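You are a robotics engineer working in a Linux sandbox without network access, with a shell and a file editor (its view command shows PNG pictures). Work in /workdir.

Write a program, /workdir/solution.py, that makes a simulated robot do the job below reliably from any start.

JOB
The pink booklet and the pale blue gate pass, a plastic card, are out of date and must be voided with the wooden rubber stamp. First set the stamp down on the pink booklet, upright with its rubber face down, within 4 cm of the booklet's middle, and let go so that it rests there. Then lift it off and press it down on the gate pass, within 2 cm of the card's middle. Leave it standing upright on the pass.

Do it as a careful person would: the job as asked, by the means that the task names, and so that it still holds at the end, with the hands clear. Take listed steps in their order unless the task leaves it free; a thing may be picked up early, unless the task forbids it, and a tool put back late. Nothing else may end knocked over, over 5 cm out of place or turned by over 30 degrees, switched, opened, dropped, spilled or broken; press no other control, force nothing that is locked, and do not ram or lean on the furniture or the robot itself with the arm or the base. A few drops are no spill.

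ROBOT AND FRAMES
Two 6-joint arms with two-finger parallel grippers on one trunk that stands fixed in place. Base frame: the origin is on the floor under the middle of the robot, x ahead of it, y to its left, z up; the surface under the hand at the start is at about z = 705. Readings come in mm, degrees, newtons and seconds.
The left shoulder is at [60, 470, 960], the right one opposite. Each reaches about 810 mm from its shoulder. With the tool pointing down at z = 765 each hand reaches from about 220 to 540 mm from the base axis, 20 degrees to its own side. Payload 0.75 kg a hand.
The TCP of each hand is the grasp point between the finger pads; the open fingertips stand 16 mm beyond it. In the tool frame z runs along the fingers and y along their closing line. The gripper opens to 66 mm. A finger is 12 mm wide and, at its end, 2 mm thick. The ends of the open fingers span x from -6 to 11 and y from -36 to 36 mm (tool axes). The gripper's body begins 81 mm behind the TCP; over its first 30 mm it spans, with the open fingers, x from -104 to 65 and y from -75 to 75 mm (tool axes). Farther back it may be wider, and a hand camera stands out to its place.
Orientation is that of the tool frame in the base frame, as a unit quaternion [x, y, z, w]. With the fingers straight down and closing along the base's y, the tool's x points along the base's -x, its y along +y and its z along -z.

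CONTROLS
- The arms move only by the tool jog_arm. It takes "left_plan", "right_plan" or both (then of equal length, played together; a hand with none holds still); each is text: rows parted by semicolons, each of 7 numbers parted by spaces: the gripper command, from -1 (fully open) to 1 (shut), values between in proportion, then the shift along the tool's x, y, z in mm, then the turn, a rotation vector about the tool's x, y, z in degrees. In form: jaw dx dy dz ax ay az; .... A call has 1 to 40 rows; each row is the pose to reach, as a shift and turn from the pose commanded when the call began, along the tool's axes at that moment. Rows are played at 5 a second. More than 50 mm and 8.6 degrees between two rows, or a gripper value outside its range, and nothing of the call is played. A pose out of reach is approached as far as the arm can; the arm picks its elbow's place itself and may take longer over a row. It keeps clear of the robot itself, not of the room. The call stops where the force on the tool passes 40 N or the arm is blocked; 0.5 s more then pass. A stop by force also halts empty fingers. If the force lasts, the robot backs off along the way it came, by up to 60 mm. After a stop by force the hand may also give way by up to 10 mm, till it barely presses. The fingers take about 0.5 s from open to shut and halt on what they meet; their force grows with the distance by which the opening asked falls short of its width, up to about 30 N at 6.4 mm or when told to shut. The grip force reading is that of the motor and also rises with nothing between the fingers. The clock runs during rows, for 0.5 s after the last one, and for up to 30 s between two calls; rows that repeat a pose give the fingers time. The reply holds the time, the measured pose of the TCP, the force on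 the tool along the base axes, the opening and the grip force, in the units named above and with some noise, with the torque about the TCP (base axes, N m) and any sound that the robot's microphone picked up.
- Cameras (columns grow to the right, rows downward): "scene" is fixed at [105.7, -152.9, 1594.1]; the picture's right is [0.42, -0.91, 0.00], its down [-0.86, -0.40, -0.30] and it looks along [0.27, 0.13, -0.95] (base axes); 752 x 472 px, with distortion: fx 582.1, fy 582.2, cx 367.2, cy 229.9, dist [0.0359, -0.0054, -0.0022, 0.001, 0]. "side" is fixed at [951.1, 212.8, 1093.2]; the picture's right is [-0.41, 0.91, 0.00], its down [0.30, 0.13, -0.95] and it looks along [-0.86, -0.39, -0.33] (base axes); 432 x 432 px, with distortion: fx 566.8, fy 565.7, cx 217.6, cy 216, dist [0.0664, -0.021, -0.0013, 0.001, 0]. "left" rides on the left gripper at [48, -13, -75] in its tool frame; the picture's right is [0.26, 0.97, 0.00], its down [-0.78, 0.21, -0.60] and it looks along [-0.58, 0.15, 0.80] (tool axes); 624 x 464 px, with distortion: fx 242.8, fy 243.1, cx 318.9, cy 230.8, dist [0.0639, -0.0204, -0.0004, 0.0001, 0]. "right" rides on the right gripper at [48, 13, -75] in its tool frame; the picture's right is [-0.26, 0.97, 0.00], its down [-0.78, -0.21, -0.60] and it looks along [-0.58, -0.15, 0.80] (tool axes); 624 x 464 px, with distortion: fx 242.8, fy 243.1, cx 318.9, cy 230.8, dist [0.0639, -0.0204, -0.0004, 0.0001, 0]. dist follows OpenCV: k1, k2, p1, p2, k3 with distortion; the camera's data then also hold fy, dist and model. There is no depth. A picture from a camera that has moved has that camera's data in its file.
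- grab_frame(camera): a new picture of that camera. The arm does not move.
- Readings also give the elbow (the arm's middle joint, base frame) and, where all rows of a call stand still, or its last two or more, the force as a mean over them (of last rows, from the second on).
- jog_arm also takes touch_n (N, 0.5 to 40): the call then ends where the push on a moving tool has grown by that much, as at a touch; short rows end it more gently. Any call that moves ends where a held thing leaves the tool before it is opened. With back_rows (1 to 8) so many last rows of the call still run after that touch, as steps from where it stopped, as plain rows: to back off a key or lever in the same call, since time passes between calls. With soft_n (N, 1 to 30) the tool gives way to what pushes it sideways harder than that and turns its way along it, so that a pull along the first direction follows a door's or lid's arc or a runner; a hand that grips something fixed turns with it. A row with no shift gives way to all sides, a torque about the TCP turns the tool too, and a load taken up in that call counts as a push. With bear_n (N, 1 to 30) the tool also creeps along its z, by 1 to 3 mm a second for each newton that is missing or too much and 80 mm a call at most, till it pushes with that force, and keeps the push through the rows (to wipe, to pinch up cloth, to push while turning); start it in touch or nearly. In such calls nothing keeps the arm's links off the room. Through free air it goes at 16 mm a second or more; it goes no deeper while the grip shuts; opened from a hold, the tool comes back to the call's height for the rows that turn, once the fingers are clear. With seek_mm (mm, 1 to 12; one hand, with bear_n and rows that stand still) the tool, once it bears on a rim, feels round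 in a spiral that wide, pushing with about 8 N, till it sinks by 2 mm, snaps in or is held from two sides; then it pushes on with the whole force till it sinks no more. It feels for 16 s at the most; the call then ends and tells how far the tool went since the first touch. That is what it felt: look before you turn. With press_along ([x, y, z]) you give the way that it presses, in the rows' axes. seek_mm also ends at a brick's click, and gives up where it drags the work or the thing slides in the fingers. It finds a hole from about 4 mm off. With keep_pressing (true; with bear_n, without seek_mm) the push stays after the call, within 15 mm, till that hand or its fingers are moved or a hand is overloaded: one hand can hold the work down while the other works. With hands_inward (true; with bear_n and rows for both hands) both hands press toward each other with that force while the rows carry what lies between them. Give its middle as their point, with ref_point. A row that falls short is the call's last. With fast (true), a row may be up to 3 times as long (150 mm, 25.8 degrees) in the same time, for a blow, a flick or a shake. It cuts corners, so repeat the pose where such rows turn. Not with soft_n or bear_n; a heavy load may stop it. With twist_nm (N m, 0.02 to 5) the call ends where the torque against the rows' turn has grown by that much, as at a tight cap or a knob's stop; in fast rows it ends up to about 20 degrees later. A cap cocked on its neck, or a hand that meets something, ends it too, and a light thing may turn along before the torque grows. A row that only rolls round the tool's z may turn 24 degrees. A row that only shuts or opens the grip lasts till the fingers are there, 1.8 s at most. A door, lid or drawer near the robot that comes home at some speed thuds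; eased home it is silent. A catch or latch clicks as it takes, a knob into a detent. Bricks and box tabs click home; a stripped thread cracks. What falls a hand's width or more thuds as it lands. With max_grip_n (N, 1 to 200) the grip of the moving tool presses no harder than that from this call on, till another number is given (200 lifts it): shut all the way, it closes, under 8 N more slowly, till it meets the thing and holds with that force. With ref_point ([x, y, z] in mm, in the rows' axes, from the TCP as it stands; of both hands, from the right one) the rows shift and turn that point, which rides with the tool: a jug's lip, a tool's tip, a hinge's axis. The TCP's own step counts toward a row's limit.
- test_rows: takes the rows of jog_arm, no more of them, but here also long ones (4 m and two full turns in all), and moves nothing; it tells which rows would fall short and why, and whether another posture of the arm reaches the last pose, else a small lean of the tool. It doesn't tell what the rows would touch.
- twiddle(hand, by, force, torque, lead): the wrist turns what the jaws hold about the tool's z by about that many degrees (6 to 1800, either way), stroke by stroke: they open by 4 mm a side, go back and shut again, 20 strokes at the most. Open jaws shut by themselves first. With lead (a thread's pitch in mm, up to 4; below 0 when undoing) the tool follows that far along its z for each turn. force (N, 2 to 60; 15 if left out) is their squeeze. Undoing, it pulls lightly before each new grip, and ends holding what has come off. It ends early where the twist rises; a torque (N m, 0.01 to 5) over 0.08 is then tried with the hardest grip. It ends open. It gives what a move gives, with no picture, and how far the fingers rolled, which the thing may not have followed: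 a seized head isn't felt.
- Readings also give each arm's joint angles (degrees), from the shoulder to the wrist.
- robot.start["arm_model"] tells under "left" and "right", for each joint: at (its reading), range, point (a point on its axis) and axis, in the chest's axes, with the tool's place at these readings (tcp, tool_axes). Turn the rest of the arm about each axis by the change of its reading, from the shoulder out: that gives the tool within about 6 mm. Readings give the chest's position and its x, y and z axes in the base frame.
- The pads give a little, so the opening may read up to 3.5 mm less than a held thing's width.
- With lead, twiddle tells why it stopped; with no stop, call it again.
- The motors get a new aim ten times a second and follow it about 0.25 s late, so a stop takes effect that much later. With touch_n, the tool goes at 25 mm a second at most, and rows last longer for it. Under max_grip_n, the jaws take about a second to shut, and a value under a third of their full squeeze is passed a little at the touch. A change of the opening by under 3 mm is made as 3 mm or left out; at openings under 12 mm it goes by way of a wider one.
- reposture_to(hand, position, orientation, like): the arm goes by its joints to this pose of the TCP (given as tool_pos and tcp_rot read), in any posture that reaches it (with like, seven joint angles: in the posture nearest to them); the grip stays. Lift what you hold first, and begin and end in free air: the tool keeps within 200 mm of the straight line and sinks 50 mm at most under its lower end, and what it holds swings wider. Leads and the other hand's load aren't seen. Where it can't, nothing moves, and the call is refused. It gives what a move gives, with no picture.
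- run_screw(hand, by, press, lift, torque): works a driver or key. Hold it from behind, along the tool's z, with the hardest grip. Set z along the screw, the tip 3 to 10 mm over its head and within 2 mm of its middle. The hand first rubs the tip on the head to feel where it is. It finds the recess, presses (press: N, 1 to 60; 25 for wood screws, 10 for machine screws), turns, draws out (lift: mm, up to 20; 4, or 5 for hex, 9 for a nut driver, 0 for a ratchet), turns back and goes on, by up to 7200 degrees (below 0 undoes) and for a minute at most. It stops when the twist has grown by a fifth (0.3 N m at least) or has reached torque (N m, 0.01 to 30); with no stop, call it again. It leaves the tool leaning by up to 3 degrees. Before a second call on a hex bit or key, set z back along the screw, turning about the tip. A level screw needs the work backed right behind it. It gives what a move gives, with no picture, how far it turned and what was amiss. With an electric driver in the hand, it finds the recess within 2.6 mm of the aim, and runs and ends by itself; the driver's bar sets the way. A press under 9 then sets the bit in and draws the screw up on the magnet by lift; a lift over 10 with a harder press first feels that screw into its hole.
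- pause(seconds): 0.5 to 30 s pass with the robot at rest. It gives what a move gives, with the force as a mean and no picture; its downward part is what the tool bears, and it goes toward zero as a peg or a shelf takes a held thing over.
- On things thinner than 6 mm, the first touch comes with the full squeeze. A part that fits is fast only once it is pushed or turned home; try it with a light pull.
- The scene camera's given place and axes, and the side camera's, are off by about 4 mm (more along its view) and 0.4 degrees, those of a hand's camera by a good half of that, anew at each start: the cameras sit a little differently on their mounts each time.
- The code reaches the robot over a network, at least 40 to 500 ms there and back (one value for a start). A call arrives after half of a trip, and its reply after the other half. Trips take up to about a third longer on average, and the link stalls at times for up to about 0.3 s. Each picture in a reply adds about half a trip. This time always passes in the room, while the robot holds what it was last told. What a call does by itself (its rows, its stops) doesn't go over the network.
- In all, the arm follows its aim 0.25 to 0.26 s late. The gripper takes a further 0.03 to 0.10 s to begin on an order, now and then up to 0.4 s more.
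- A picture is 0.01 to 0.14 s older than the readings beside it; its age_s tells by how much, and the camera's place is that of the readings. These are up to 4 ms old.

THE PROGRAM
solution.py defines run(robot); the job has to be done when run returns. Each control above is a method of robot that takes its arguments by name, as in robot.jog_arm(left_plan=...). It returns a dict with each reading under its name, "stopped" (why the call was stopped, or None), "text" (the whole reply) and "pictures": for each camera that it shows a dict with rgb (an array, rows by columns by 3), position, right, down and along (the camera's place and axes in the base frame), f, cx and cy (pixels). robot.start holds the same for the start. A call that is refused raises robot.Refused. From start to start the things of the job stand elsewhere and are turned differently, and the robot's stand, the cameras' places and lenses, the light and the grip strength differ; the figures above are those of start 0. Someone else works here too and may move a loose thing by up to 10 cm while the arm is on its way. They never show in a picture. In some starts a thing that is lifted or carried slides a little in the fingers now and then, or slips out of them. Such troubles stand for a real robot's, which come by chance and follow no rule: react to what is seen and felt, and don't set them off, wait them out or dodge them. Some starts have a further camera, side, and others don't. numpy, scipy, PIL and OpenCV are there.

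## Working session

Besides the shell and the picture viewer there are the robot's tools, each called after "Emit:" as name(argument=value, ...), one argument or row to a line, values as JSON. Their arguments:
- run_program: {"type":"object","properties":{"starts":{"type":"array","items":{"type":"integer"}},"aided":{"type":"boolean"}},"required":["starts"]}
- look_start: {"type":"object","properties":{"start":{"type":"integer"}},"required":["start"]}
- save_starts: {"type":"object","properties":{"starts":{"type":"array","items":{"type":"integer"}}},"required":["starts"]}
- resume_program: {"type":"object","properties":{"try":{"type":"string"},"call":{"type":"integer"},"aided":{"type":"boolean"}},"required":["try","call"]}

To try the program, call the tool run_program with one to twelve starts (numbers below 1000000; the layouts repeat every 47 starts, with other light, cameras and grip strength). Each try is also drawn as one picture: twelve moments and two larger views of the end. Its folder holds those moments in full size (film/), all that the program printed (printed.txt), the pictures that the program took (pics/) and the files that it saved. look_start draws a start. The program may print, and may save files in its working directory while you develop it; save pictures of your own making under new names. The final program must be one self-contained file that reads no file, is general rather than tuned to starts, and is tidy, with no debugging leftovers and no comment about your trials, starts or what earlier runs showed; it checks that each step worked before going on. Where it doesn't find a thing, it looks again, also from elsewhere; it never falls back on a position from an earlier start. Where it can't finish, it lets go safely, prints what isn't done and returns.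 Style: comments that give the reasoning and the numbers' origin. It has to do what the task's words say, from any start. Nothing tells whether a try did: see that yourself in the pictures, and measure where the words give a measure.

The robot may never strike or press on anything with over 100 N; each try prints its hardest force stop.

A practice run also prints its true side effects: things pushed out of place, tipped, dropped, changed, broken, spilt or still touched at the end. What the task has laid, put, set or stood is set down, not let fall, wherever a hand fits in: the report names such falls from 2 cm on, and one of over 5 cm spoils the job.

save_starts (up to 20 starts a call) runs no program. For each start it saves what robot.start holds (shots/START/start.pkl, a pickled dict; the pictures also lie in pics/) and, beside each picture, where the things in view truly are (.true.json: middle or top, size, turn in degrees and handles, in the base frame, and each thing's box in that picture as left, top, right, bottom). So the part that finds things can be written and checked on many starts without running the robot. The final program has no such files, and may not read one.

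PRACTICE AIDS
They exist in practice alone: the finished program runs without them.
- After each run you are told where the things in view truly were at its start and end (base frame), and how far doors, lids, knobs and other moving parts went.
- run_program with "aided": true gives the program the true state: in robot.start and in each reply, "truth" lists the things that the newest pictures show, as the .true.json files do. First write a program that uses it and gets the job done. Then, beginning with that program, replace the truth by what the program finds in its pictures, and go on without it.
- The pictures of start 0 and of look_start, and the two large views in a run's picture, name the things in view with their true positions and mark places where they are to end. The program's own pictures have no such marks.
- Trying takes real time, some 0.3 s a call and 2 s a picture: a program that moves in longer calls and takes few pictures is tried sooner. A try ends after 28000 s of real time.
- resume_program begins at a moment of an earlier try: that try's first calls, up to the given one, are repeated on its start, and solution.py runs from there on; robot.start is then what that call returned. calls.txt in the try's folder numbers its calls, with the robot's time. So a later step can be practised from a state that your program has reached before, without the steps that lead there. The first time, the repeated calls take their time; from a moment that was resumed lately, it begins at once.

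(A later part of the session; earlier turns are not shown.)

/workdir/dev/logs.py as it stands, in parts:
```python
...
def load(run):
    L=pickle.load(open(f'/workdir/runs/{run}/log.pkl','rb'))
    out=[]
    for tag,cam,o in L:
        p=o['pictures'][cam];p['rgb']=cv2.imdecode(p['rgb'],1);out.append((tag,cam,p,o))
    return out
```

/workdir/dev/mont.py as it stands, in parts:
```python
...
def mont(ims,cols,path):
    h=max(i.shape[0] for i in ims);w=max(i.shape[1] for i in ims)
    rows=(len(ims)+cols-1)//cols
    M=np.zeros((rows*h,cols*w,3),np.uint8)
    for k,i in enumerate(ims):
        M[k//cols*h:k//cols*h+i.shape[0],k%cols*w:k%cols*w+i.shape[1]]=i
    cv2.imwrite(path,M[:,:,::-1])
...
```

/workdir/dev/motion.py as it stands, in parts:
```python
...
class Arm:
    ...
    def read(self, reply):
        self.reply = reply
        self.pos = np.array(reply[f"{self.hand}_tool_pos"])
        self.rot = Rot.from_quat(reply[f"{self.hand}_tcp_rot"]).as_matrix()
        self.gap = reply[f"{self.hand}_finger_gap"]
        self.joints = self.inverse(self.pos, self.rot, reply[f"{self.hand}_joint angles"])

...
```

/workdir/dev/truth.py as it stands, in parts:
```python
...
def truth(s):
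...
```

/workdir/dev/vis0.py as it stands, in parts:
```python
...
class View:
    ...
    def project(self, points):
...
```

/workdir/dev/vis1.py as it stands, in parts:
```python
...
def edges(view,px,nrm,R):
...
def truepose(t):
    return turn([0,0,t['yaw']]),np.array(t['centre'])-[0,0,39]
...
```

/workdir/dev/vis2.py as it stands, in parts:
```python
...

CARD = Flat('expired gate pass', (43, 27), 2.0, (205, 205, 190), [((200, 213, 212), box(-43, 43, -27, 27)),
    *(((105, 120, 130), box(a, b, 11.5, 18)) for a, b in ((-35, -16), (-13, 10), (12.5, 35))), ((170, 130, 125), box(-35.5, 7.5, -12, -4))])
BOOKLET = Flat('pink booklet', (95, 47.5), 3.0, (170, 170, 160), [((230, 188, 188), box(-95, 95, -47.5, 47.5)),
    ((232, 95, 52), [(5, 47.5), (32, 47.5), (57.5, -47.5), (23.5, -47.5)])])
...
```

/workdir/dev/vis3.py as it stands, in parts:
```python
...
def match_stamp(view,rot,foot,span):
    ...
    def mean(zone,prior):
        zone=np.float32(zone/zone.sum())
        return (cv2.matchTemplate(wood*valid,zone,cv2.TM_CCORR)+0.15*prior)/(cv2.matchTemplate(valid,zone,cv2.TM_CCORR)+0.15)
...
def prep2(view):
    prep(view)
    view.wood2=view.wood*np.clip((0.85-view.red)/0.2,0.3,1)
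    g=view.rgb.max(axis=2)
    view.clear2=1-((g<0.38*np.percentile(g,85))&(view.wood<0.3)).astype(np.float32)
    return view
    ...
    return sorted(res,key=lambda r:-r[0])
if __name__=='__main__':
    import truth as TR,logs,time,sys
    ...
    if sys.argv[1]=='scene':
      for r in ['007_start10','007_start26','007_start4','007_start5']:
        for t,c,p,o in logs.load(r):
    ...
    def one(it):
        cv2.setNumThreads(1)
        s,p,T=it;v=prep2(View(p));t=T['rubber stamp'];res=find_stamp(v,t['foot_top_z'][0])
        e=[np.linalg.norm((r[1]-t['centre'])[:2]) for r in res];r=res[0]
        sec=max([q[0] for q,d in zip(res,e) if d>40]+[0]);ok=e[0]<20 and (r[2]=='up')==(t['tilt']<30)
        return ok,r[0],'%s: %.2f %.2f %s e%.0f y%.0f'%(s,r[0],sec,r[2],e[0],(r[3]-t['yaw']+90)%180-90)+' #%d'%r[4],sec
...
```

```bash
cd /workdir/dev; cat > t3.py <<'E'
from vis3 import *;import truth as TR,logs;from mont import mont
items=[(s,TR.load(s)['pictures']['scene'],TR.truth(s)) for s in (40,59,45,1,6,24,54,5)]
ims=[[],[],[],[]]
for s,p,T in items:
    v=prep2(View(p));u=v.project(np.array(T['rubber stamp']['centre'],float)).astype(int)
    for k,a in enumerate((v.rgb,v.yellow*300+30,v.red*300+30,v.wood2*255)):
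        a=np.clip(a,0,255).astype(np.uint8);a=a if a.ndim==3 else np.dstack([a]*3)
        im=np.pad(a,((35,35),(35,35),(0,0)))[u[1]:u[1]+70,u[0]:u[0]+70];im=cv2.resize(im,(140,140),interpolation=cv2.INTER_NEAREST);ims[k].append(im)
    rot,foot=truepose(T['rubber stamp']);print(s,match_stamp(v,rot,foot,15)[0])
mont(sum(ims,[]),8,'m1.png')
E
python3 t3.py
```

```text
40 0.3976781666278839
59 0.4282994568347931
45 0.5386086106300354
1 0.5626465678215027
6 0.5578087568283081
24 0.6131590008735657
54 0.5876193046569824
5 0.6234220862388611
```

View /workdir/dev/m1.png

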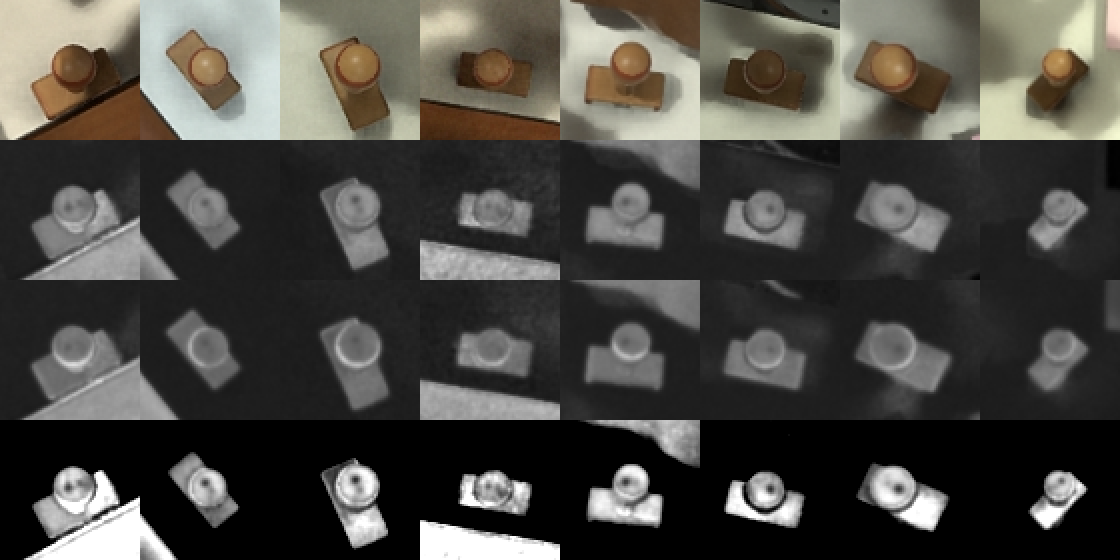

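```bash
cd /workdir/dev; sed -i 's|view.wood2=view.wood\*np.clip((0.85-view.red)/0.2,0.3,1)|view.wood2=np.clip((view.yellow-0.08)/0.12,0,1)*np.clip((view.red-0.05)/0.08,0,1)*np.clip((0.7-view.red)/0.2,0.3,1)|; s|&(view.wood<0.3)|\&(view.wood2<0.3)|' vis3.py; python3 vis3.py scene 2>&1 | tail -5
```

```text
58.08135771751404 76
good 40: 0.57 0.50 up e4 y5 #10 | 26: 0.58 0.45 up e7 y-5 #13 | 26end: 0.59 0.45 up e5 y0 #13 | 26survey: 0.59 0.46 up e5 y0 #13 | 5bk_back: 0.67 0.52 up e8 y5 #1 | 33: 0.70 0.51 up e8 y0 #0 | 5bk_hover: 0.71 0.53 up e12 y-5 #0 | 5cd_hover: 0.76 0.58 up e3 y1 #0 | 10bk_hover: 0.78 0.56 up e1 y5 #1 | 10bk_back: 0.78 0.53 up e2 y-1 #0 | 5cd_far: 0.79 0.58 up e6 y1 #0 | 39: 0.80 0.52 up e8 y0 #0 | 20: 0.81 0.50 up e9 y5 #0 | 10end: 0.81 0.56 up e1 y0 #1 | 18: 0.81 0.69 up e6 y0 #0 | 10cd_back: 0.82 0.58 up e1 y0 #2
bad 4end: 0.54 0.54 up e321 y76 #7
0.8563264012336731 0.7728226780891418
```

```bash
cd /workdir/dev; cat > p1_geom.py <<'E'
"""Void the booklet and the gate pass with the rubber stamp.

The right hand holds the stamp by its knob, with the fingers leaning well forward: that
reaches the booklet, and leaves the stamp in sight of the camera overhead. The hand truly
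stands some way off its readings, so every step is steered by sight: the grasp by the hand's
own camera, the setting down by the scene camera, which sees stamp and paper together.
Lengths are in mm, angles in degrees, forces in N.
"""
from collections import namedtuple

import cv2
import numpy as np
from scipy.spatial.transform import Rotation

UP = np.array([0.0, 0.0, 1.0])
TABLE_Z = 705.0
BEAM_Z = TABLE_Z + 50      # top of the drafting machine's beam, which carries the booklet
BEAM_HALF_WIDTH = 34.0
REGION = np.array([225.0, -480.0]), np.array([660.0, 300.0])   # the table within the arm's reach


def norm(vector):
    return float(np.linalg.norm(vector))


def heading(azimuth):
    return np.array([np.cos(np.radians(azimuth)), np.sin(np.radians(azimuth)), 0.0])


def azimuth_of(vector):
    return float(np.degrees(np.arctan2(vector[1], vector[0])))


def turn(vector):
    """Matrix of a rotation vector."""
    return cv2.Rodrigues(np.radians(np.asarray(vector, float)))[0]


def turn_between(a, b):
    """Rotation vector that takes the axes a to the axes b."""
    return Rotation.from_matrix(b @ a.T).as_rotvec(degrees=True)


def angle_between(a, b):
    return float(np.degrees(np.arccos(np.clip(a @ b, -1, 1))))


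def attitude(azimuth, lean):
    """Tool axes with the fingers leaning from straight down toward azimuth, closing level."""
    z = heading(azimuth) * np.sin(np.radians(lean)) - UP * np.cos(np.radians(lean))
    y = np.cross(UP, heading(azimuth))
    return np.column_stack([np.cross(y, z), y, z])


E
cat > p2_view.py <<'E'
# ---------------------------------------------------------------- pictures

def sample(image, pixels):
    return cv2.remap(image, pixels.astype(np.float32), None, cv2.INTER_LINEAR)


def ramp(values, zero, one):
    return np.clip((values - zero) / (one - zero), 0, 1)


def correlate(image, pattern):
    return cv2.matchTemplate(np.float32(image), np.float32(pattern), cv2.TM_CCORR)


def peak(score):
    """The highest value of a map and its (column, row)."""
    _, top, _, at = cv2.minMaxLoc(score)
    return top, np.array(at)


class View:
    """One picture with its camera, and colour maps that do not depend on the light."""

    def __init__(self, picture):
        self.lens = picture
        self.rgb = picture["rgb"].astype(np.float32)
        self.origin = np.array(picture["position"], float)
        self.axes = Rotation.from_matrix([picture["right"], picture["down"], picture["along"]]).as_matrix()
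        # Ratios of the colours stay the same in shadow; the white table gives the camera's cast.
        log = np.log(cv2.GaussianBlur(self.rgb, (0, 0), 0.7) + 8)
        red, yellow, value = log[..., 0] - log[..., 1], log[..., 1] - log[..., 2], self.rgb.max(axis=2)
        self.light = log.mean(axis=2)
        white = (np.abs(red) < 0.15) & (np.abs(yellow - 0.1) < 0.3) & (self.light > 4.6) & (value < 250)
        self.red, self.yellow = (c - (np.median(c[white]) if white.any() else 0) for c in (red, yellow))
        # The stamp's wood has yellow 0.2 to 0.6 and red 0.15 to 0.45; orange print is far redder.
        self.wood = ramp(self.yellow, 0.08, 0.2) * ramp(self.red, 0.05, 0.13) * np.maximum(ramp(self.red, 0.7, 0.5), 0.3)
        # The arms are near black: what they cover is unknown. Specks of that tone are print.
        black = np.uint8((value < 0.38 * np.percentile(value, 85)) & (self.wood < 0.3))
        black = cv2.morphologyEx(black, cv2.MORPH_OPEN, np.ones((5, 5), np.uint8))
        self.clear = 1 - np.float32(cv2.dilate(black, np.ones((3, 3), np.uint8)))

    def project(self, points):
        q = (points - self.origin) @ self.axes.T
        x, y = (np.clip(q[..., i] / np.maximum(q[..., 2], 1.0), -1.9, 1.9) for i in (0, 1))
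        k1, k2, p1, p2 = self.lens["dist"][:4]
        r2 = np.minimum(x * x + y * y, 3.0)    # the lens formula folds back beyond the picture
        radial = 1 + k1 * r2 + k2 * r2 * r2
        u = x * radial + 2 * p1 * x * y + p2 * (r2 + 2 * x * x)
        v = y * radial + 2 * p2 * x * y + p1 * (r2 + 2 * y * y)
        return np.stack([self.lens["f"] * u + self.lens["cx"], self.lens["fy"] * v + self.lens["cy"]], axis=-1)

    def from_above(self, maps, low, high, z, cell):
        """Maps laid onto the level z, x along the columns from low to high; each cell is a mean of four."""
        counts = np.ceil((high - low) / cell).astype(int) + 1
        x, y = np.meshgrid(*(start + (np.arange(2 * n) - 0.5) * cell / 2 for start, n in zip(low, counts)))
        pixels = self.project(np.dstack([x, y, np.full_like(x, z)]))
        return [cv2.resize(sample(m, pixels), tuple(counts), interpolation=cv2.INTER_AREA) for m in maps]


# ---------------------------------------------------------------- booklet, pass and beam

def rectangle(x0, x1, y0, y1):
    return [(x0, y0), (x1, y0), (x1, y1), (x0, y1)]


def contrast(rgb, valid):
    """Local contrast in lightness and colour, levelled so that faint print counts like a hard shadow."""
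    log = np.log(rgb + 12)
    tone = np.dstack([0.6 * log.mean(axis=2), log[..., 0] - log[..., 1], log[..., 1] - log[..., 2]])
    valid = np.float32(valid)[..., None]
    fine, wide = (cv2.GaussianBlur(tone * valid, (0, 0), s) / (cv2.GaussianBlur(valid, (0, 0), s)[..., None] + 1e-4)
                  for s in (0.7, 4.0))
    band = (fine - wide) * valid
    return band / np.sqrt((band ** 2).sum(axis=2, keepdims=True) + 0.05 ** 2)


Sighting = namedtuple("Sighting", "score pos yaw")


class Print:
    """A flat printed thing, found by matching a drawing of it to the view from above."""

    def __init__(self, name, half, cell, paper, patches):
        self.name, self.half, self.cell = name, np.array(half, float), cell
        self.patches = [(paper, rectangle(-half[0], half[0], -half[1], half[1]))] + patches
        self.radius = int(norm(half) / cell) + 4

    def drawing(self, yaw):
        size, fine = 2 * self.radius + 1, 4

        def paint(canvas, polygon, colour):
            cells = np.array(polygon) @ turn(UP * yaw)[:2, :2].T / self.cell + self.radius + 0.5
            return cv2.fillPoly(canvas, [np.int32(np.round(cells * fine - 0.5))], colour)

        rgb = np.full((size * fine, size * fine, 3), (190, 190, 177), np.float32)   # the table
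        for colour, polygon in self.patches:
            paint(rgb, polygon, colour)
        hx, hy = self.half + 2.5 * self.cell    # a rim of table, so that the outline counts
        mask = paint(np.zeros(rgb.shape[:2], np.float32), rectangle(-hx, hx, -hy, hy), 1)
        rgb, mask = (cv2.resize(a, (size, size), interpolation=cv2.INTER_AREA) for a in (rgb, mask))
        return contrast(rgb, np.ones_like(mask)) * mask[..., None], mask

    def match(self, view, low, high, z, yaws):
        pad = self.radius * self.cell
        rgb, clear = view.from_above((view.rgb, view.clear), low - pad, high + pad, z, self.cell)
        image = contrast(rgb, clear > 0.99)
        found = []
        for yaw in yaws:
            pattern, mask = self.drawing(yaw)
            own = (pattern ** 2).sum(axis=2)
            # Normalised correlation over the part in sight; the constant terms mark down blank or hidden places.
            image_power = correlate((image ** 2).sum(axis=2), mask) + 0.05 * own.sum()
            pattern_power = 0.75 * correlate(clear > 0.99, own) + 0.25 * own.sum()
            score, at = peak(correlate(image, pattern) / np.sqrt(image_power * pattern_power))
            found.append(Sighting(score, np.r_[low + at * self.cell, z], yaw))
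        return max(found, key=lambda sighting: sighting.score)

    def find_near(self, view, guess, span):
        yaws = guess.yaw + np.arange(-9, 10, 3)
        return self.match(view, guess.pos[:2] - span, guess.pos[:2] + span, guess.pos[2], yaws)

    def find(self, view, z):
        return self.find_near(view, self.match(view, *REGION, z, range(0, 360, 10)), 3 * self.cell)

    def distance(self, sighting, point):
        """How far a point lies outside the outline, seen from above."""
        local = (turn(UP * sighting.yaw).T @ (point - sighting.pos))[:2]
        return norm(np.maximum(np.abs(local) - self.half, 0))


# Sizes and print as measured on the things: the booklet's orange band; the pass's dark title and red "expired".
BOOKLET = Print("booklet", (95, 47.5), 3.0, (235, 195, 195),
                [((235, 98, 54), [(5, 47.5), (32, 47.5), (57.5, -47.5), (23.5, -47.5)])])
PASS = Print("gate pass", (43, 27), 2.0, (186, 198, 197),
             [((98, 112, 121), rectangle(a, b, 11.5, 18)) for a, b in ((-35, -16), (-13, 10), (12.5, 35))]
             + [((158, 121, 116), rectangle(-35.5, 7.5, -12, -4))])


def find_beam(view, booklet):
    """The y of the middle of the beam, which runs along x: a bright strip between dark sides."""
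    low, high = booklet.pos[:2] + (-160, -90), booklet.pos[:2] + (160, 90)
    light, clear = view.from_above((view.light, np.ones_like(view.light)), low, high, BEAM_Z, 1.0)
    rise = (np.clip(light[4:] - light[:-4], -0.3, 0.3) * (np.minimum(clear[4:], clear[:-4]) > 0.99)).mean(axis=1)
    width = int(2 * BEAM_HALF_WIDTH)
    strip = np.minimum(rise[:-width], -rise[width:])
    return low[1] + strip.argmax() + 2 + BEAM_HALF_WIDTH, strip.max()


E
cat > p3_stamp.py <<'E'
# ---------------------------------------------------------------- the stamp

def lathe(*profile):
    """Points on rings of the given (height, radius)."""
    return np.array([radius * heading(a) + UP * z for z, radius in profile for a in np.arange(0, 360, 11.25)])


def slab(*profile):
    """Points on rounded rectangles of the given (height, inset from the 62 by 32 block, corner radius)."""
    return np.array([((31 - inset - r, 16 - inset - r, z) + r * heading(a)) * (sx, sy, 1)
                     for z, inset, r in profile for sx in (-1, 1) for sy in (-1, 1) for a in (0, 45, 90)])


# The stamp's measured shape as convex parts, from the middle of its rubber face upward.
RUBBER = slab((0, 1, 0.1), (4, 1, 0.1))
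WOOD = [slab((4, 3.2, 0.1), (5, 1, 2.2), (7.2, 0, 3.2), (13.8, 0, 3.2), (16, 1, 2.2), (17, 3.2, 0.1)),
        lathe((17, 8.6), (36, 7.2)),
        lathe((36, 7.2), (46, 11.5), (54, 14.8), (60, 16), (66, 15.4), (70, 13.5), (73, 9.8), (78, 0))]
KNOB_Z = 61.0    # where the knob is widest
# How it can come to rest: its axes, the height of its middle, and the turn after which it looks the same.
RESTS = {"upright": (np.eye(3), 39, 180), "on its side": (turn([90, 0, 0]), 16, 360), "on its end": (turn([0, 107, 0]), 22, 360)}


class Stamp(namedtuple("Stamp", "rot foot score", defaults=[0.0])):
    """A pose of the stamp, and how well a picture bore it out."""

    def at(self, height):
        return self.foot + self.rot[:, 2] * height

    def place(self, points):
        return points @ self.rot.T + self.foot

    def shifted(self, shift):
        return self._replace(foot=self.foot + shift)

    @property
    def tilt(self):
        return angle_between(self.rot[:, 2], UP)


def resting(rest, yaw, xy, floor):
    axes, height, _ = RESTS[rest]
    rot = turn(UP * yaw) @ axes
    return Stamp(rot, np.r_[xy, floor + height] - rot[:, 2] * 39)


class WoodMap:
    """Wood as seen from above on one level, for finding the stamp by its silhouette."""
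    CELL, PAD = 1.5, 160

    def __init__(self, view, z):
        self.eye, self.z, self.low = view.origin, z, REGION[0] - self.PAD
        self.wood, clear = view.from_above((view.wood, view.clear), self.low, REGION[1] + self.PAD, z, self.CELL)
        # Brown things far longer than the stamp (the table's ledge, the bin bags) count neither for nor against.
        long = cv2.morphologyEx(np.uint8(self.wood > 0.25), cv2.MORPH_OPEN, np.ones((91, 5), np.uint8))
        self.known = clear * (1 - cv2.dilate(long, np.ones((5, 5), np.uint8)))

    def cells(self, points):
        on_level = self.eye + (points - self.eye) * (self.z - self.eye[2]) / (points[:, 2:] - self.eye[2])
        return (on_level[:, :2] - self.low) / self.CELL

    def match(self, stamp, span):
        """Shifts the stamp level by up to span, to where most wood lies within its outline and least round it."""
        parts = [self.cells(stamp.place(part)) for part in [RUBBER] + WOOD]
        corner = np.floor(np.vstack(parts).min(axis=0)) - 7
        size = np.int32(np.minimum(np.vstack(parts).max(axis=0) + 9 - corner, 200))
        parts = [cv2.fillConvexPoly(np.zeros(size[::-1], np.uint8), cv2.convexHull(np.int32(np.round(p - corner))), 1)
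                 for p in parts]
        whole = np.max(parts, axis=0)
        inside = np.max(parts[1:] if stamp.tilt < 45 else parts[2:], axis=0)    # lying, the block shows its label
        rim = cv2.dilate(whole, np.ones((11, 11), np.uint8)) - cv2.dilate(whole, np.ones((3, 3), np.uint8))
        reach = int(span / self.CELL) + 1
        window = np.dstack(np.meshgrid(*(np.arange(-reach, n + reach) + c for n, c in zip(size, corner))))
        wood, known = sample(self.wood, window), sample(self.known, window)

        def share(zone):    # drawn toward 0.2 where little of the zone is in sight
            return (correlate(wood * known, zone / zone.sum()) + 0.03) / (correlate(known, zone / zone.sum()) + 0.15)

        score, at = peak(1.15 * (share(inside) - share(rim)))
        return Stamp(stamp.rot, stamp.foot + np.r_[(at - reach) * self.CELL, 0], score)

    def find_at(self, xy, span, floor_at, rests=tuple(RESTS)):
        tries = [(self.match(resting(rest, yaw, xy, floor_at(xy)), span), rest, yaw)
                 for rest in rests for yaw in range(0, RESTS[rest][2], 30)]
        stamp, rest, yaw = max(tries, key=lambda t: t[0].score)
        xy = stamp.at(39)[:2]
        return max((self.match(resting(rest, yaw + more, xy, floor_at(xy)), 6) for more in range(-15, 16, 5)),
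                   key=lambda s: s.score)

    def find(self, floor_at):
        blobs = cv2.GaussianBlur(self.wood * self.known, (0, 0), 7) - 0.8 * cv2.GaussianBlur(self.wood * self.known, (0, 0), 18)
        edge = int(self.PAD / self.CELL)
        blobs, found = blobs[edge:-edge, edge:-edge].copy(), []
        for _ in range(6):
            _, at = peak(blobs)
            cv2.circle(blobs, at.tolist(), 30, -1, -1)
            found.append(self.find_at(REGION[0] + at * self.CELL, 30, floor_at))
        return max(found, key=lambda s: s.score)


def outline(view, stamp):
    """Points of the model, 3 pixels apart, along the wood's outline in a picture, and their outward normals there."""
    hulls, points, normals = [], [], []
    for part in WOOD:
        pixels = view.project(stamp.place(part))
        order = cv2.convexHull(np.float32(pixels), returnPoints=False)[:, 0]
        edge = np.roll(pixels[order], -1, axis=0) - pixels[order]
        length = np.linalg.norm(edge, axis=1) + 1e-9
        hulls.append((part[order], pixels[order], edge[:, ::-1] * (1, -1) / length[:, None], length))
    for hull in hulls:
        corners, _, normal, length = hull
        run = np.r_[0, np.cumsum(length)]
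        along = np.arange(0, run[-1], 3.0)
        i = np.searchsorted(run, along, side="right") - 1
        on_edge = corners[i] + ((along - run[i]) / length[i])[:, None] * (np.roll(corners, -1, axis=0) - corners)[i]
        pixels, keep = view.project(stamp.place(on_edge)), on_edge[:, 2] > 8    # lower down, wood meets rubber or label
        for other in hulls:
            if other is not hull:
                keep &= (pixels @ other[2].T - (other[1] * other[2]).sum(axis=1)).max(axis=1) > 0.7
        points.append(on_edge[keep])
        normals.append(normal[i][keep])
    return np.vstack(points), np.vstack(normals)


def nearest_edges(view, pixels, normals, reach):
    """Along each normal, how far off the likeliest edge with wood behind it lies, and its strength."""
    steps = np.arange(-reach - 3, reach + 3.01, 0.5)
    lines = pixels[:, None] + steps[:, None] * normals[:, None]
    wood, yellow, red, light = (sample(m, lines) for m in (view.wood, view.yellow, view.red, view.light))
    yellow, red, light = (m[:, 4:-8] - m[:, 8:-4] for m in (yellow, red, light))
    change = np.sqrt(np.maximum(yellow, 0) ** 2 + 0.5 * red ** 2 + 0.3 * light ** 2)
    behind = (wood[:, :-12] + wood[:, 2:-10]) / 2
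    strength = change / (change + 0.25) * (0.15 + behind) * np.exp(-0.5 * (steps[6:-6] / reach) ** 2)
    in_picture = ((pixels > 3) & (pixels < np.array(view.wood.shape[::-1]) - 4)).all(axis=1)
    return steps[6:-6][strength.argmax(axis=1)], strength.max(axis=1) * in_picture


def fit_outline(view, guess, looseness):
    """Full pose of the stamp in a close picture, by drawing the model's outline onto the picture's edges.

    looseness: how far the guess may be off, as a turn about x, y and z.
    """
    stamp, prior = guess, np.diag(1 / np.r_[30, 30, 30, looseness] ** 2)
    for reach in (12, 12, 8, 8, 5, 5, 3, 3, 3):
        points, normals = outline(view, stamp)
        if len(points) < 20:
            return guess._replace(score=0.0)
        points, middle = stamp.place(points), stamp.at(40)
        pixels = view.project(points)
        offset, strength = nearest_edges(view, pixels, normals, reach)
        by_shift = np.stack([((view.project(points + 0.1 * e) - pixels) * normals).sum(axis=1) / 0.1 for e in np.eye(3)], 1)
        jacobian = np.hstack([by_shift, np.radians(np.cross(points - middle, by_shift))])
        step, pull = np.zeros(6), prior @ np.r_[0, 0, 0, turn_between(stamp.rot, guess.rot)]
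        for scale in np.maximum(reach / np.array([1, 2, 4, 5]), 0.8):    # stray edges lose weight step by step
            weight = 2.7 * (strength / reach / (1 + ((jacobian @ step - offset) / scale) ** 2)) ** 2
            step = np.linalg.solve(jacobian.T @ (weight[:, None] * jacobian) + prior, jacobian.T @ (weight * offset) + pull)
        rot = turn(step[3:]) @ stamp.rot
        score = (strength * (np.abs(offset) < 1.6)).sum() / max((strength > 0).sum(), 0.5 * len(points))
        stamp = Stamp(rot, middle + step[:3] - rot[:, 2] * 40, score)
    return stamp


def find_close(view, guess, span, looseness=(5, 5, 20)):
    """The stamp in the hand camera's picture, up to span away from where it is expected."""
    middle = guess.at(40)
    parts = [view.project(guess.place(part)) for part in WOOD]
    corner = np.floor(np.vstack(parts).min(axis=0)) - 10
    size = np.int32(np.vstack(parts).max(axis=0) + 11 - corner)
    silhouette = np.zeros(size[::-1], np.float32)
    for part in parts:
        cv2.fillConvexPoly(silhouette, cv2.convexHull(np.int32(np.round(part - corner))), 1)
    reach = int(span * view.lens["f"] / norm(middle - view.origin))
    window = np.dstack(np.meshgrid(*(np.arange(-reach, n + reach) + c for n, c in zip(size, corner))))
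    _, at = peak(correlate(sample(view.wood * ramp(view.yellow, 0.1, 0.4), window), silhouette - cv2.GaussianBlur(silhouette, (0, 0), 4)))
    by_shift = np.stack([view.project(middle + e) - view.project(middle) for e in np.eye(3)], axis=1)
    starts = guess, guess.shifted(np.linalg.pinv(by_shift) @ (at - reach))
    return max((fit_outline(view, start, looseness) for start in starts), key=lambda s: s.score)


E
cat > tv.py <<'E'
import sys,time,truth as TR,logs
exec(''.join(open(f).read() for f in('p1_geom.py','p2_view.py','p3_stamp.py')))
from multiprocessing import Pool
def truepose(t): return Stamp(turn([0,0,t['yaw']]),np.array(t['centre'])-[0,0,39])
items=[(s,TR.load(s)['pictures']['scene'],TR.truth(s)) for s in TR.starts()];hand=[]
for r in ['007_start10','007_start26','007_start4','007_start5']:
    for t,c,p,o in logs.load(r):
        if c=='scene': items.append((r[9:]+t,p,o['T']))
        elif o['T']['rubber stamp']['tilt']<10: hand.append((r[9:]+t,p,o['T']))
def stamp(it):
    cv2.setNumThreads(1);s,p,T=it;t=T['rubber stamp'];z=t['foot_top_z'][0];r=WoodMap(View(p),z+30).find(lambda xy:z)
    e=norm((r.at(39)-t['centre'])[:2]);return e<20 and (r.tilt<30)==(t['tilt']<30),r.score,'%s: %.2f t%.0f e%.0f'%(s,r.score,r.tilt,e)
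def beam(it):
    s,p,T=it;b=Sighting(1,np.array(T['pink booklet']['centre'],float),T['pink booklet']['yaw']);v=View(p);b=BOOKLET.find_near(v,b,18);y,q=find_beam(v,b)
    e=y-b.pos[1]-24.5;return abs(e)<6,q,'%s: %.3f e%.0f'%(s,q,e)
def flat(it,F,n,z):
    cv2.setNumThreads(1);s,p,T=it;r=F.find(View(p),z);e=norm((r.pos-T[n]['centre'])[:2]);return e<20,r.score,'%s: %.2f e%.0f'%(s,r.score,e)
def book(it): return flat(it,BOOKLET,'pink booklet',757)
def card(it): return flat(it,PASS,'expired gate pass',706)
def close(it):
    s,p,T=it;g=truepose(T['rubber stamp']);r=find_close(View(p),g,40);return True,r.score,'%s: %.2f %s t%.0f'%(s,r.score,(r.at(61)-g.at(61)).round().astype(int),r.tilt)
if __name__=='__main__':
  for name in sys.argv[1:]:
    t0=time.time();res=Pool(2).map(globals()[name],hand if name=='close' else items);res.sort(key=lambda r:r[1])
    print('==',name,len(res),'%.0fs'%(time.time()-t0),'median %.2f'%np.median([r[1] for r in res]));print('good',' | '.join([r[2] for r in res if r[0]][:(40 if name=='close' else 9)]));print('bad',' | '.join(r[2] for r in res if not r[0]))
E
python3 tv.py stamp beam book card close 2>&1 | tail -30
```

```text
== stamp 76 26s median 0.87
good 5cd_far: 0.79 t0 e7 | 4end: 0.81 t107 e5 | 10bk_far: 0.82 t0 e3 | 13: 0.83 t0 e7 | 11: 0.83 t0 e6 | 42: 0.84 t0 e4 | 43: 0.84 t0 e8 | 6: 0.84 t0 e3 | 8: 0.84 t0 e6
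bad 33: 0.76 t90 e16 | 10bk_back: 0.80 t90 e8 | 5bk_hover: 0.81 t107 e42 | 10bk_hover: 0.82 t90 e394 | 18: 0.83 t90 e3 | 5cd_back: 0.84 t90 e5 | 20: 0.84 t107 e13 | 5end: 0.84 t90 e5 | 59: 0.86 t107 e11 | 29: 0.87 t107 e6 | 35: 0.87 t107 e6 | 14: 0.87 t107 e12 | 5bk_back: 0.87 t90 e6 | 4: 0.87 t107 e11 | 4survey: 0.88 t107 e11 | 7: 0.88 t107 e12 | 10: 0.88 t107 e5 | 5cd_hover: 0.89 t107 e7 | 15: 0.90 t107 e6 | 5: 0.90 t107 e9 | 10survey: 0.90 t107 e5 | 39: 0.90 t107 e10 | 54: 0.91 t107 e7 | 5survey: 0.91 t107 e7 | 17: 0.91 t107 e10 | 21: 0.93 t107 e12 | 10cd_far: 0.93 t107 e8 | 45: 0.93 t107 e10 | 10cd_hover: 0.94 t107 e3 | 10end: 0.94 t107 e6 | 10cd_back: 0.94 t107 e6 | 28: 0.95 t107 e16 | 2: 0.96 t107 e5 | 55: 0.97 t107 e5
== beam 76 3s median 0.15
good 55: 0.050 e0 | 50: 0.050 e4 | 31: 0.050 e-2 | 4: 0.062 e-2 | 43: 0.067 e-0 | 44: 0.071 e0 | 10bk_hover: 0.076 e2 | 54: 0.080 e2 | 38: 0.080 e2
bad 
== book 76 15s median 0.75
good 5cd_hover: 0.44 e6 | 5cd_back: 0.44 e6 | 5: 0.45 e6 | 5cd_far: 0.47 e6 | 10bk_hover: 0.51 e1 | 58: 0.53 e6 | 14: 0.54 e9 | 7: 0.56 e7 | 10bk_back: 0.57 e2
bad 15: 0.41 e568 | 5bk_back: 0.42 e541 | 5bk_hover: 0.43 e430 | 5bk_far: 0.43 e541 | 5survey: 0.45 e412 | 5end: 0.45 e413
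== card 76 23s median 0.77
good 3: 0.40 e2 | 58: 0.45 e9 | 55: 0.47 e1 | 39: 0.54 e7 | 12: 0.55 e3 | 10cd_far: 0.57 e3 | 38: 0.59 e8 | 26: 0.60 e6 | 25: 0.60 e6
bad 10cd_back: 0.40 e187 | 18: 0.42 e414 | 10cd_hover: 0.45 e373 | 10end: 0.45 e373 | 21: 0.47 e257 | 5cd_hover: 0.50 e394 | 5cd_back: 0.50 e396 | 5end: 0.51 e396
== close 46 1s median 0.57
good 10cd_back: 0.40 [-3  0 -4] t3 | 10cd_hover: 0.46 [-1 -2 -3] t2 | 10cd_down: 0.48 [-1 -2 -3] t2 | 5cd_back: 0.49 [ 0  2 -2] t2 | 10cd_far: 0.50 [ 0 -3 -3] t2 | 5cd_hover: 0.52 [ 3 -1 -1] t2 | 5cd_down: 0.52 [ 4 -1 -1] t4 | 10cd_gate: 0.53 [-1 -3 -4] t2 | 10p1_at: 0.53 [-1 -3 -3] t2 | 5p1_shut: 0.53 [ 5 -2 -3] t3 | 5bk_lift: 0.53 [ 5 -1 -3] t3 | 5bk_gate: 0.53 [ 4 -2 -3] t4 | 10bk_gate: 0.54 [-1 -3 -4] t3 | 5p2_shut: 0.54 [ 5 -2 -4] t4 | 10bk_lift: 0.54 [-1 -3 -3] t2 | 5bk_down: 0.55 [ 5 -3 -4] t1 | 5cd_lift: 0.55 [ 4 -2 -3] t3 | 5p1_at: 0.56 [ 5 -1 -2] t4 | 10p1_shut: 0.56 [-1 -3 -3] t3 | 5bk_far: 0.56 [ 4 -2 -3] t2 | 5cd_gate: 0.57 [ 4 -2 -2] t2 | 10p2_shut: 0.57 [-1 -3 -5] t2 | 10bk_down: 0.57 [-1 -4 -5] t3 | 10bk_far: 0.57 [-1 -3 -4] t2 | 5bk_hover: 0.57 [ 4 -4 -3] t3 | 10cd_lift: 0.58 [-1 -2 -5] t2 | 10bk_hover: 0.58 [-1 -3 -5] t2 | 5p1_pre: 0.59 [ 4  1 -4] t4 | 4p1_pre: 0.59 [-23  25   6] t4 | 5cd_far: 0.59 [ 3 -2 -2] t2 | 26p1_shut: 0.60 [ 1  3 -5] t2 | 5p2_at: 0.61 [ 5 -1 -4] t4 | 4p1_at: 0.62 [-17  20   5] t4 | 10p2_at: 0.62 [-2 -3 -5] t2 | 5p2_pre: 0.62 [ 3  0 -5] t4 | 5p1_high: 0.64 [  7  -2 -10] t3 | 5bk_back: 0.65 [ 1  0 -5] t3 | 10p1_pre: 0.67 [-1 -2 -4] t3 | 26p1_at: 0.67 [ 1  3 -5] t2 | 10p1_high: 0.68 [ 0 -3 -8] t2
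bad 
```

```bash
cd /workdir/dev; python3 - <<'E'
s=open('p3_stamp.py').read()
a=s.index('        whole = np.max(parts');b=s.index('        reach = int(span / self.CELL)')
s=s[:a]+'''        whole = np.max(parts, axis=0)
        inside = np.max(parts[2:] if abs(stamp.rot[2, 1]) > 0.7 else parts[1:], axis=0)    # on its side, the block shows its label
        rim = cv2.dilate(whole, np.ones((15, 15), np.uint8)) - cv2.dilate(whole, np.ones((3, 3), np.uint8))
'''+s[b:]
a=s.index("\n        def share(zone)");b=s.index('        return Stamp(stamp.rot, stamp.foot + np.r_')
s=s[:a]+'''        # Overlap of outline and wood over their union; the last term marks down places mostly out of sight.
        union = 0.8 * correlate(known, inside) + correlate(wood * known, rim) + 0.2 * inside.sum()
        score, at = peak(correlate(wood * known, inside) / union)
'''+s[b:]
s=s.replace(".min(axis=0)) - 7",".min(axis=0)) - 8")
open('p3_stamp.py','w').write(s)
E
python3 tv.py stamp; cat > t4.py <<'E'
from tv import *;from mont import mont
ims=[]
for s,p,T in items:
  for F,z,L in((BOOKLET,757,(15,'5survey','5bk_far')),(PASS,706,(18,21,'10end','5end',39))):
    if s in L:
        v=View(p);r=F.find(v,z);im=p['rgb'].copy();hx,hy=F.half
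        cv2.polylines(im,[np.int32(v.project(np.c_[rectangle(-hx,hx,-hy,hy),[0]*4]@turn(UP*r.yaw).T+r.pos))],True,(0,255,0),2);ims.append(cv2.resize(im,None,fx=.45,fy=.45,interpolation=cv2.INTER_AREA))
mont(ims,4,'m1.png')
E
python3 t4.py
```

```text
== stamp 76 22s median 0.86
good 10bk_back: 0.77 t0 e2 | 5cd_back: 0.80 t0 e7 | 5end: 0.81 t0 e7 | 20: 0.82 t0 e9 | 10bk_far: 0.82 t0 e3 | 18: 0.82 t0 e6 | 13: 0.83 t0 e7 | 10: 0.83 t0 e2 | 11: 0.83 t0 e6
bad 5cd_far: 0.77 t90 e23 | 5bk_hover: 0.79 t90 e9 | 4end: 0.81 t0 e403 | 59: 0.82 t90 e3 | 5survey: 0.82 t90 e7 | 5bk_back: 0.82 t90 e6 | 10bk_hover: 0.83 t107 e358 | 39: 0.84 t90 e311 | 28: 0.86 t90 e6 | 5cd_hover: 0.86 t90 e8 | 45: 0.87 t90 e12 | 10cd_hover: 0.87 t90 e4 | 8: 0.88 t90 e13 | 2: 0.88 t90 e3 | 10cd_back: 0.88 t90 e6 | 10end: 0.88 t90 e6 | 55: 0.89 t90 e6 | 24: 0.91 t90 e192 | 19: 0.92 t90 e301 | 21: 0.92 t90 e280
```

View /workdir/dev/m1.png

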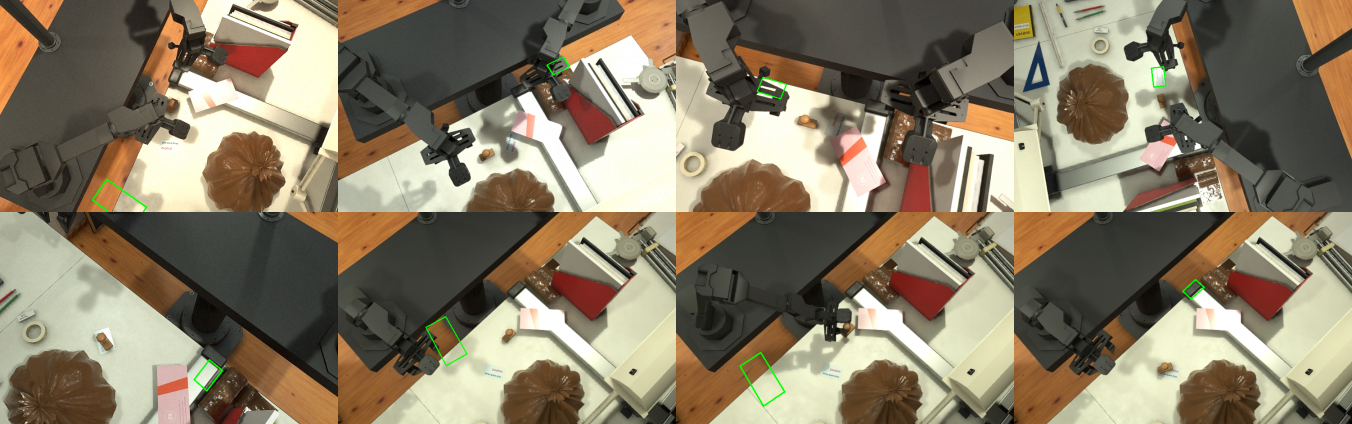

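```bash
cd /workdir/dev; python3 - <<'E'
s=open('p3_stamp.py').read()
a=s.index('        parts = [self.cells');b=s.index('        reach = int(span / self.CELL)')
s=s[:a]+'''        facing = np.sign(stamp.rot[:, 1] @ (self.eye - stamp.foot))
        parts = [self.cells(stamp.place(part)) for part in [LABEL * (1, facing, 1), RUBBER] + WOOD]
        corner = np.floor(np.vstack(parts).min(axis=0)) - 8
        size = np.int32(np.minimum(np.vstack(parts).max(axis=0) + 9 - corner, 200))
        label, *parts = (cv2.fillConvexPoly(np.zeros(size[::-1], np.uint8), cv2.convexHull(np.int32(np.round(p - corner))), 1)
                         for p in parts)
        whole, inside = np.max(parts, axis=0), np.max(parts[1:], axis=0) * (1 - label)
        rim = cv2.dilate(whole, np.ones((15, 15), np.uint8)) - cv2.dilate(whole, np.ones((3, 3), np.uint8)) + label
'''+s[b:]
s=s.replace("KNOB_Z = 61","LABEL = np.array([(x, 16.0, z) for x in (-24, 24) for z in (7.5, 14.5)])\nKNOB_Z = 61")
open('p3_stamp.py','w').write(s)
s=open('p2_view.py').read()
s=s.replace('''        rgb, clear = view.from_above((view.rgb, view.clear), low - pad, high + pad, z, self.cell)
''','''        rgb, clear, wood = view.from_above((view.rgb, view.clear, view.wood), low - pad, high + pad, z, self.cell)
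''')
s=s.replace('''            score, at = peak(correlate(image, pattern) / np.sqrt(image_power * pattern_power))
''','''            paper = ramp(correlate(clear * (1 - wood), mask) / mask.sum(), 0.35, 0.7)
            score, at = peak(paper * correlate(image, pattern) / np.sqrt(image_power * pattern_power))
''')
open('p2_view.py','w').write(s)
E
python3 tv.py stamp book card; cat > t4.py <<'E'
from tv import *;from mont import mont
ims=[]
for s in TR.starts():
    P=TR.load(s)['pictures']
    if 'side' in P and len(ims)<6:
        v=View(P['side']);u=v.project(np.array(TR.truth(s)['rubber stamp']['centre'],float)).astype(int)
        ims.append(cv2.resize(np.pad(P['side']['rgb'],((45,45),(45,45),(0,0)))[u[1]:u[1]+90,u[0]:u[0]+90],(200,200),interpolation=cv2.INTER_CUBIC))
mont(ims,6,'m1.png')
E
python3 t4.py
```

```text
== stamp 76 23s median 0.89
good 5bk_back: 0.70 t0 e9 | 5bk_hover: 0.73 t0 e12 | 5cd_far: 0.76 t0 e6 | 10bk_back: 0.79 t0 e0 | 8: 0.80 t0 e6 | 10end: 0.82 t0 e0 | 10cd_back: 0.82 t0 e0 | 5bk_far: 0.83 t0 e7 | 33: 0.83 t0 e9
bad 5cd_hover: 0.69 t107 e108 | 4end: 0.79 t0 e400 | 10bk_hover: 0.81 t107 e358 | 39: 0.82 t107 e311
== book 76 17s median 0.74
good 4: 0.38 e1 | 5bk_far: 0.42 e6 | 5cd_hover: 0.44 e6 | 5cd_back: 0.44 e6 | 5end: 0.44 e6 | 33: 0.44 e10 | 5survey: 0.45 e6 | 5: 0.45 e6 | 5cd_far: 0.47 e6
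bad 15: 0.35 e232 | 5bk_back: 0.36 e246 | 5bk_hover: 0.37 e240 | 10bk_hover: 0.39 e338
== card 76 24s median 0.77
good 3: 0.40 e2 | 18: 0.44 e6 | 58: 0.45 e9 | 55: 0.47 e1 | 39: 0.54 e7 | 12: 0.55 e3 | 10cd_far: 0.57 e3 | 38: 0.59 e8 | 26: 0.60 e6
bad 21: 0.37 e207 | 10cd_back: 0.39 e374 | 5end: 0.40 e384 | 5cd_back: 0.41 e384 | 5cd_hover: 0.41 e384 | 10cd_hover: 0.45 e373 | 10end: 0.45 e373
```

View /workdir/dev/m1.png

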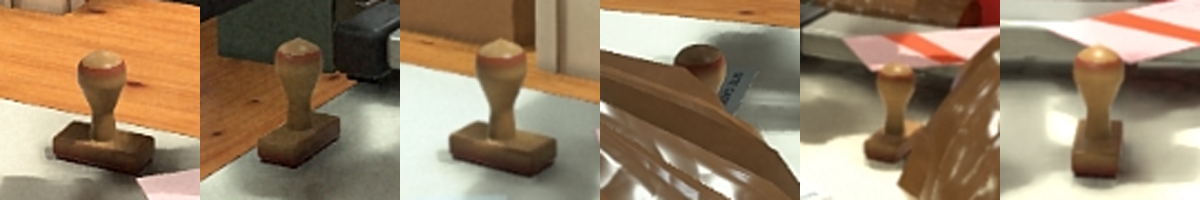

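```bash
cd /workdir/dev; python3 - <<'E'
s=open('p3_stamp.py').read()
s=s.replace('''        facing = np.sign(stamp.rot[:, 1] @ (self.eye - stamp.foot))
''','').replace("[LABEL * (1, facing, 1), RUBBER]","[LABEL, RUBBER]")
s=s.replace("        whole, inside = np.max","        label *= stamp.rot[2, 1] > 0.7    # it matters only where it faces up\n        whole, inside = np.max")
s=s.replace('''RESTS = {"upright": (np.eye(3), 39, 180), "on its side": (turn([90, 0, 0]), 16, 360), "on its end": (turn([0, 107, 0]), 22, 360)}''',
'''RESTS = {"upright": (np.eye(3), 39, 180), "label up": (turn([90, 0, 0]), 16, 360),
         "label down": (turn([-90, 0, 0]), 16, 360), "on its end": (turn([0, 107, 0]), 22, 360)}''')
s=s.replace("correlate(wood * known, rim) + 0.2","correlate(wood * known + 0.2 * (1 - known), rim) + 0.2")
open('p3_stamp.py','w').write(s)
E
python3 tv.py stamp; cat > t4.py <<'E'
from tv import *;from mont import mont
ims=[];mp=[]
for s,p,T in items:
    if s in(39,'4end','10bk_hover','5cd_hover',40):
        v=View(p);t=T['rubber stamp'];z=t['foot_top_z'][0];W=WoodMap(v,z+30);r=W.find(lambda xy:z);r2=W.find_at(t['centre'][:2],20,lambda xy:z);print(s,r.score,r2.score,r2.tilt)
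        im=np.dstack([W.wood*255,W.wood*W.known*255,W.known*90]).astype(np.uint8)
        for q,c in((r,(255,0,255)),(r2,(0,255,255))):
            for part in WOOD: cv2.polylines(im,[cv2.convexHull(np.int32(W.cells(q.place(part))))],True,c,1)
        ims.append(cv2.resize(im[80:-80,80:-80],None,fx=.8,fy=.8,interpolation=cv2.INTER_AREA))
mont(ims,5,'m1.png')
E
python3 t4.py
```

```text
== stamp 76 27s median 0.84
good 10bk_back: 0.76 t0 e2 | 33: 0.76 t0 e9 | 5bk_far: 0.77 t0 e7 | 10end: 0.79 t0 e2 | 10cd_back: 0.79 t0 e2 | 10bk_far: 0.79 t0 e2 | 10cd_hover: 0.79 t0 e3 | 39: 0.79 t0 e6 | 31: 0.80 t0 e4
bad 5cd_hover: 0.69 t0 e544 | 5cd_far: 0.69 t0 e392 | 8: 0.69 t0 e163 | 5bk_back: 0.70 t0 e210 | 5bk_hover: 0.71 t0 e206 | 4end: 0.71 t0 e401 | 10bk_hover: 0.74 t107 e358
39 0.7917339894735395 0.7782362968252894 0.0
40 0.8367291748254067 0.8367291748254067 0.0
10bk_hover 0.7389162513281874 0.706179607445301 8.537736462515939e-07
4end 0.7082863859377043 0.5782387008046849 90.0
5cd_hover 0.6853577237121874 0.6419942294744333 0.0
```

View /workdir/dev/m1.png

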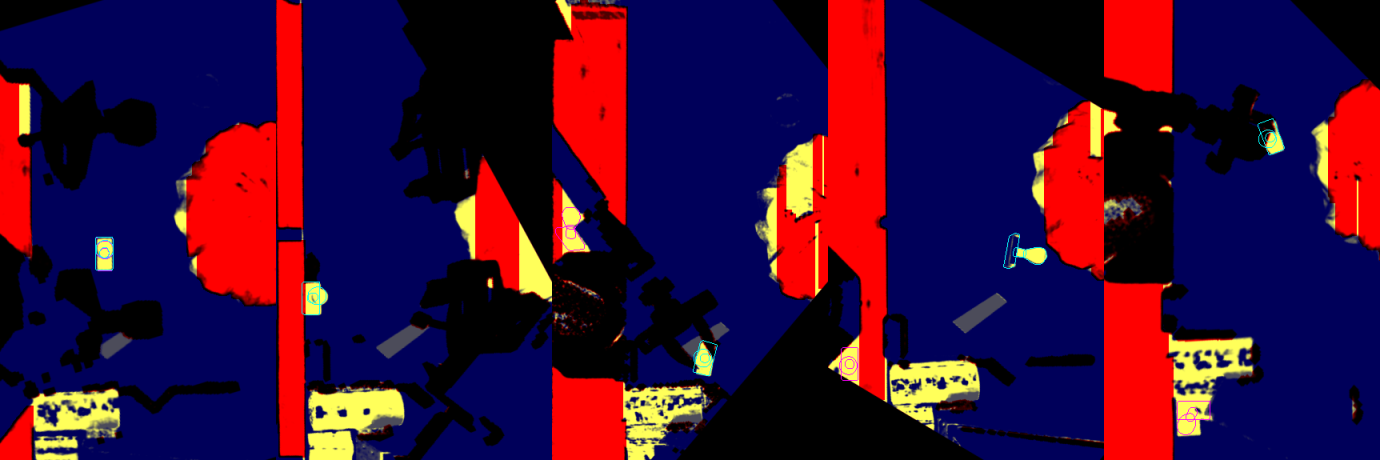

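```bash
cd /workdir/dev; python3 - <<'E'
s=open('p3_stamp.py').read()
s=s.replace("for x in (-24, 24) for z in (7.5, 14.5)","for x in (-27, 27) for z in (5.5, 15.5)")
s=s.replace("correlate(wood * known + 0.2 * (1 - known), rim) + 0.2","correlate(wood * known, rim) + 0.2")
s=s.replace("        score, at = peak(correlate(wood * known, inside) / union)","        stands_free = ramp(correlate(known * (1 - wood), rim) / rim.sum(), 0.0, 0.6)\n        score, at = peak(stands_free * correlate(wood * known, inside) / union)")
open('p3_stamp.py','w').write(s)
E
python3 tv.py stamp; python3 t4.py
```

```text
== stamp 76 33s median 0.85
good 10bk_hover: 0.75 t0 e3 | 5cd_far: 0.76 t0 e7 | 10bk_back: 0.77 t0 e2 | 10end: 0.79 t0 e2 | 10cd_back: 0.79 t0 e2 | 39: 0.79 t0 e6 | 5cd_back: 0.80 t0 e7 | 5end: 0.81 t0 e7 | 31: 0.81 t0 e4
bad 4end: 0.64 t0 e321 | 8: 0.64 t90 e15 | 33: 0.66 t107 e20 | 5bk_back: 0.70 t0 e209 | 5bk_hover: 0.72 t0 e205 | 5cd_hover: 0.74 t90 e8
39 0.7941496403044215 0.7804024581718155 0.0
40 0.8542778884084354 0.8542778884084354 0.0
10bk_hover 0.7542049417437265 0.751215045726836 8.537736462515939e-07
4end 0.6418840956055737 0.6055237727747446 90.0
5cd_hover 0.7355128116202553 0.7284280933844852 90.0
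```

```bash
cd /workdir/dev; cat > t4.py <<'E'
from tv import *;from mont import mont
for s,p,T in items:
    if s=='4end':
        v=View(p);t=T['rubber stamp'];W=WoodMap(v,721);r=W.find_at(t['centre'][:2],20,lambda xy:705);print(r.score,r.rot.round(1),r.at(39),W.find(lambda xy:705))
        rgb=v.from_above([v.rgb],W.low,REGION[1]+W.PAD,721,1.5)[0];c=np.int32(W.cells(r.at(39)[None])[0]);ims=[]
        for im in(rgb,np.dstack([W.wood*255,W.wood*W.known*255,W.known*90])):
            im=cv2.resize(im[c[1]-40:c[1]+40,c[0]-40:c[0]+40].astype(np.uint8),None,fx=4,fy=4,interpolation=cv2.INTER_NEAREST)
            for part in WOOD+[LABEL,RUBBER]: cv2.polylines(im,[cv2.convexHull(np.int32((W.cells(r.place(part))-c+40.5)*4))],True,(0,255,255),1)
            ims.append(im)
mont(ims,2,'m1.png')
E
python3 t4.py
```

```text
0.6155533345877351 [[-0.2 -0.   1. ]
 [ 1.  -0.   0.2]
 [ 0.   1.   0. ]] [561.5 -46.5 721. ] Stamp(rot=array([[1., 0., 0.],
       [0., 1., 0.],
       [0., 0., 1.]]), foot=array([337.5, 177. , 705. ]), score=0.6524933746394409)
```

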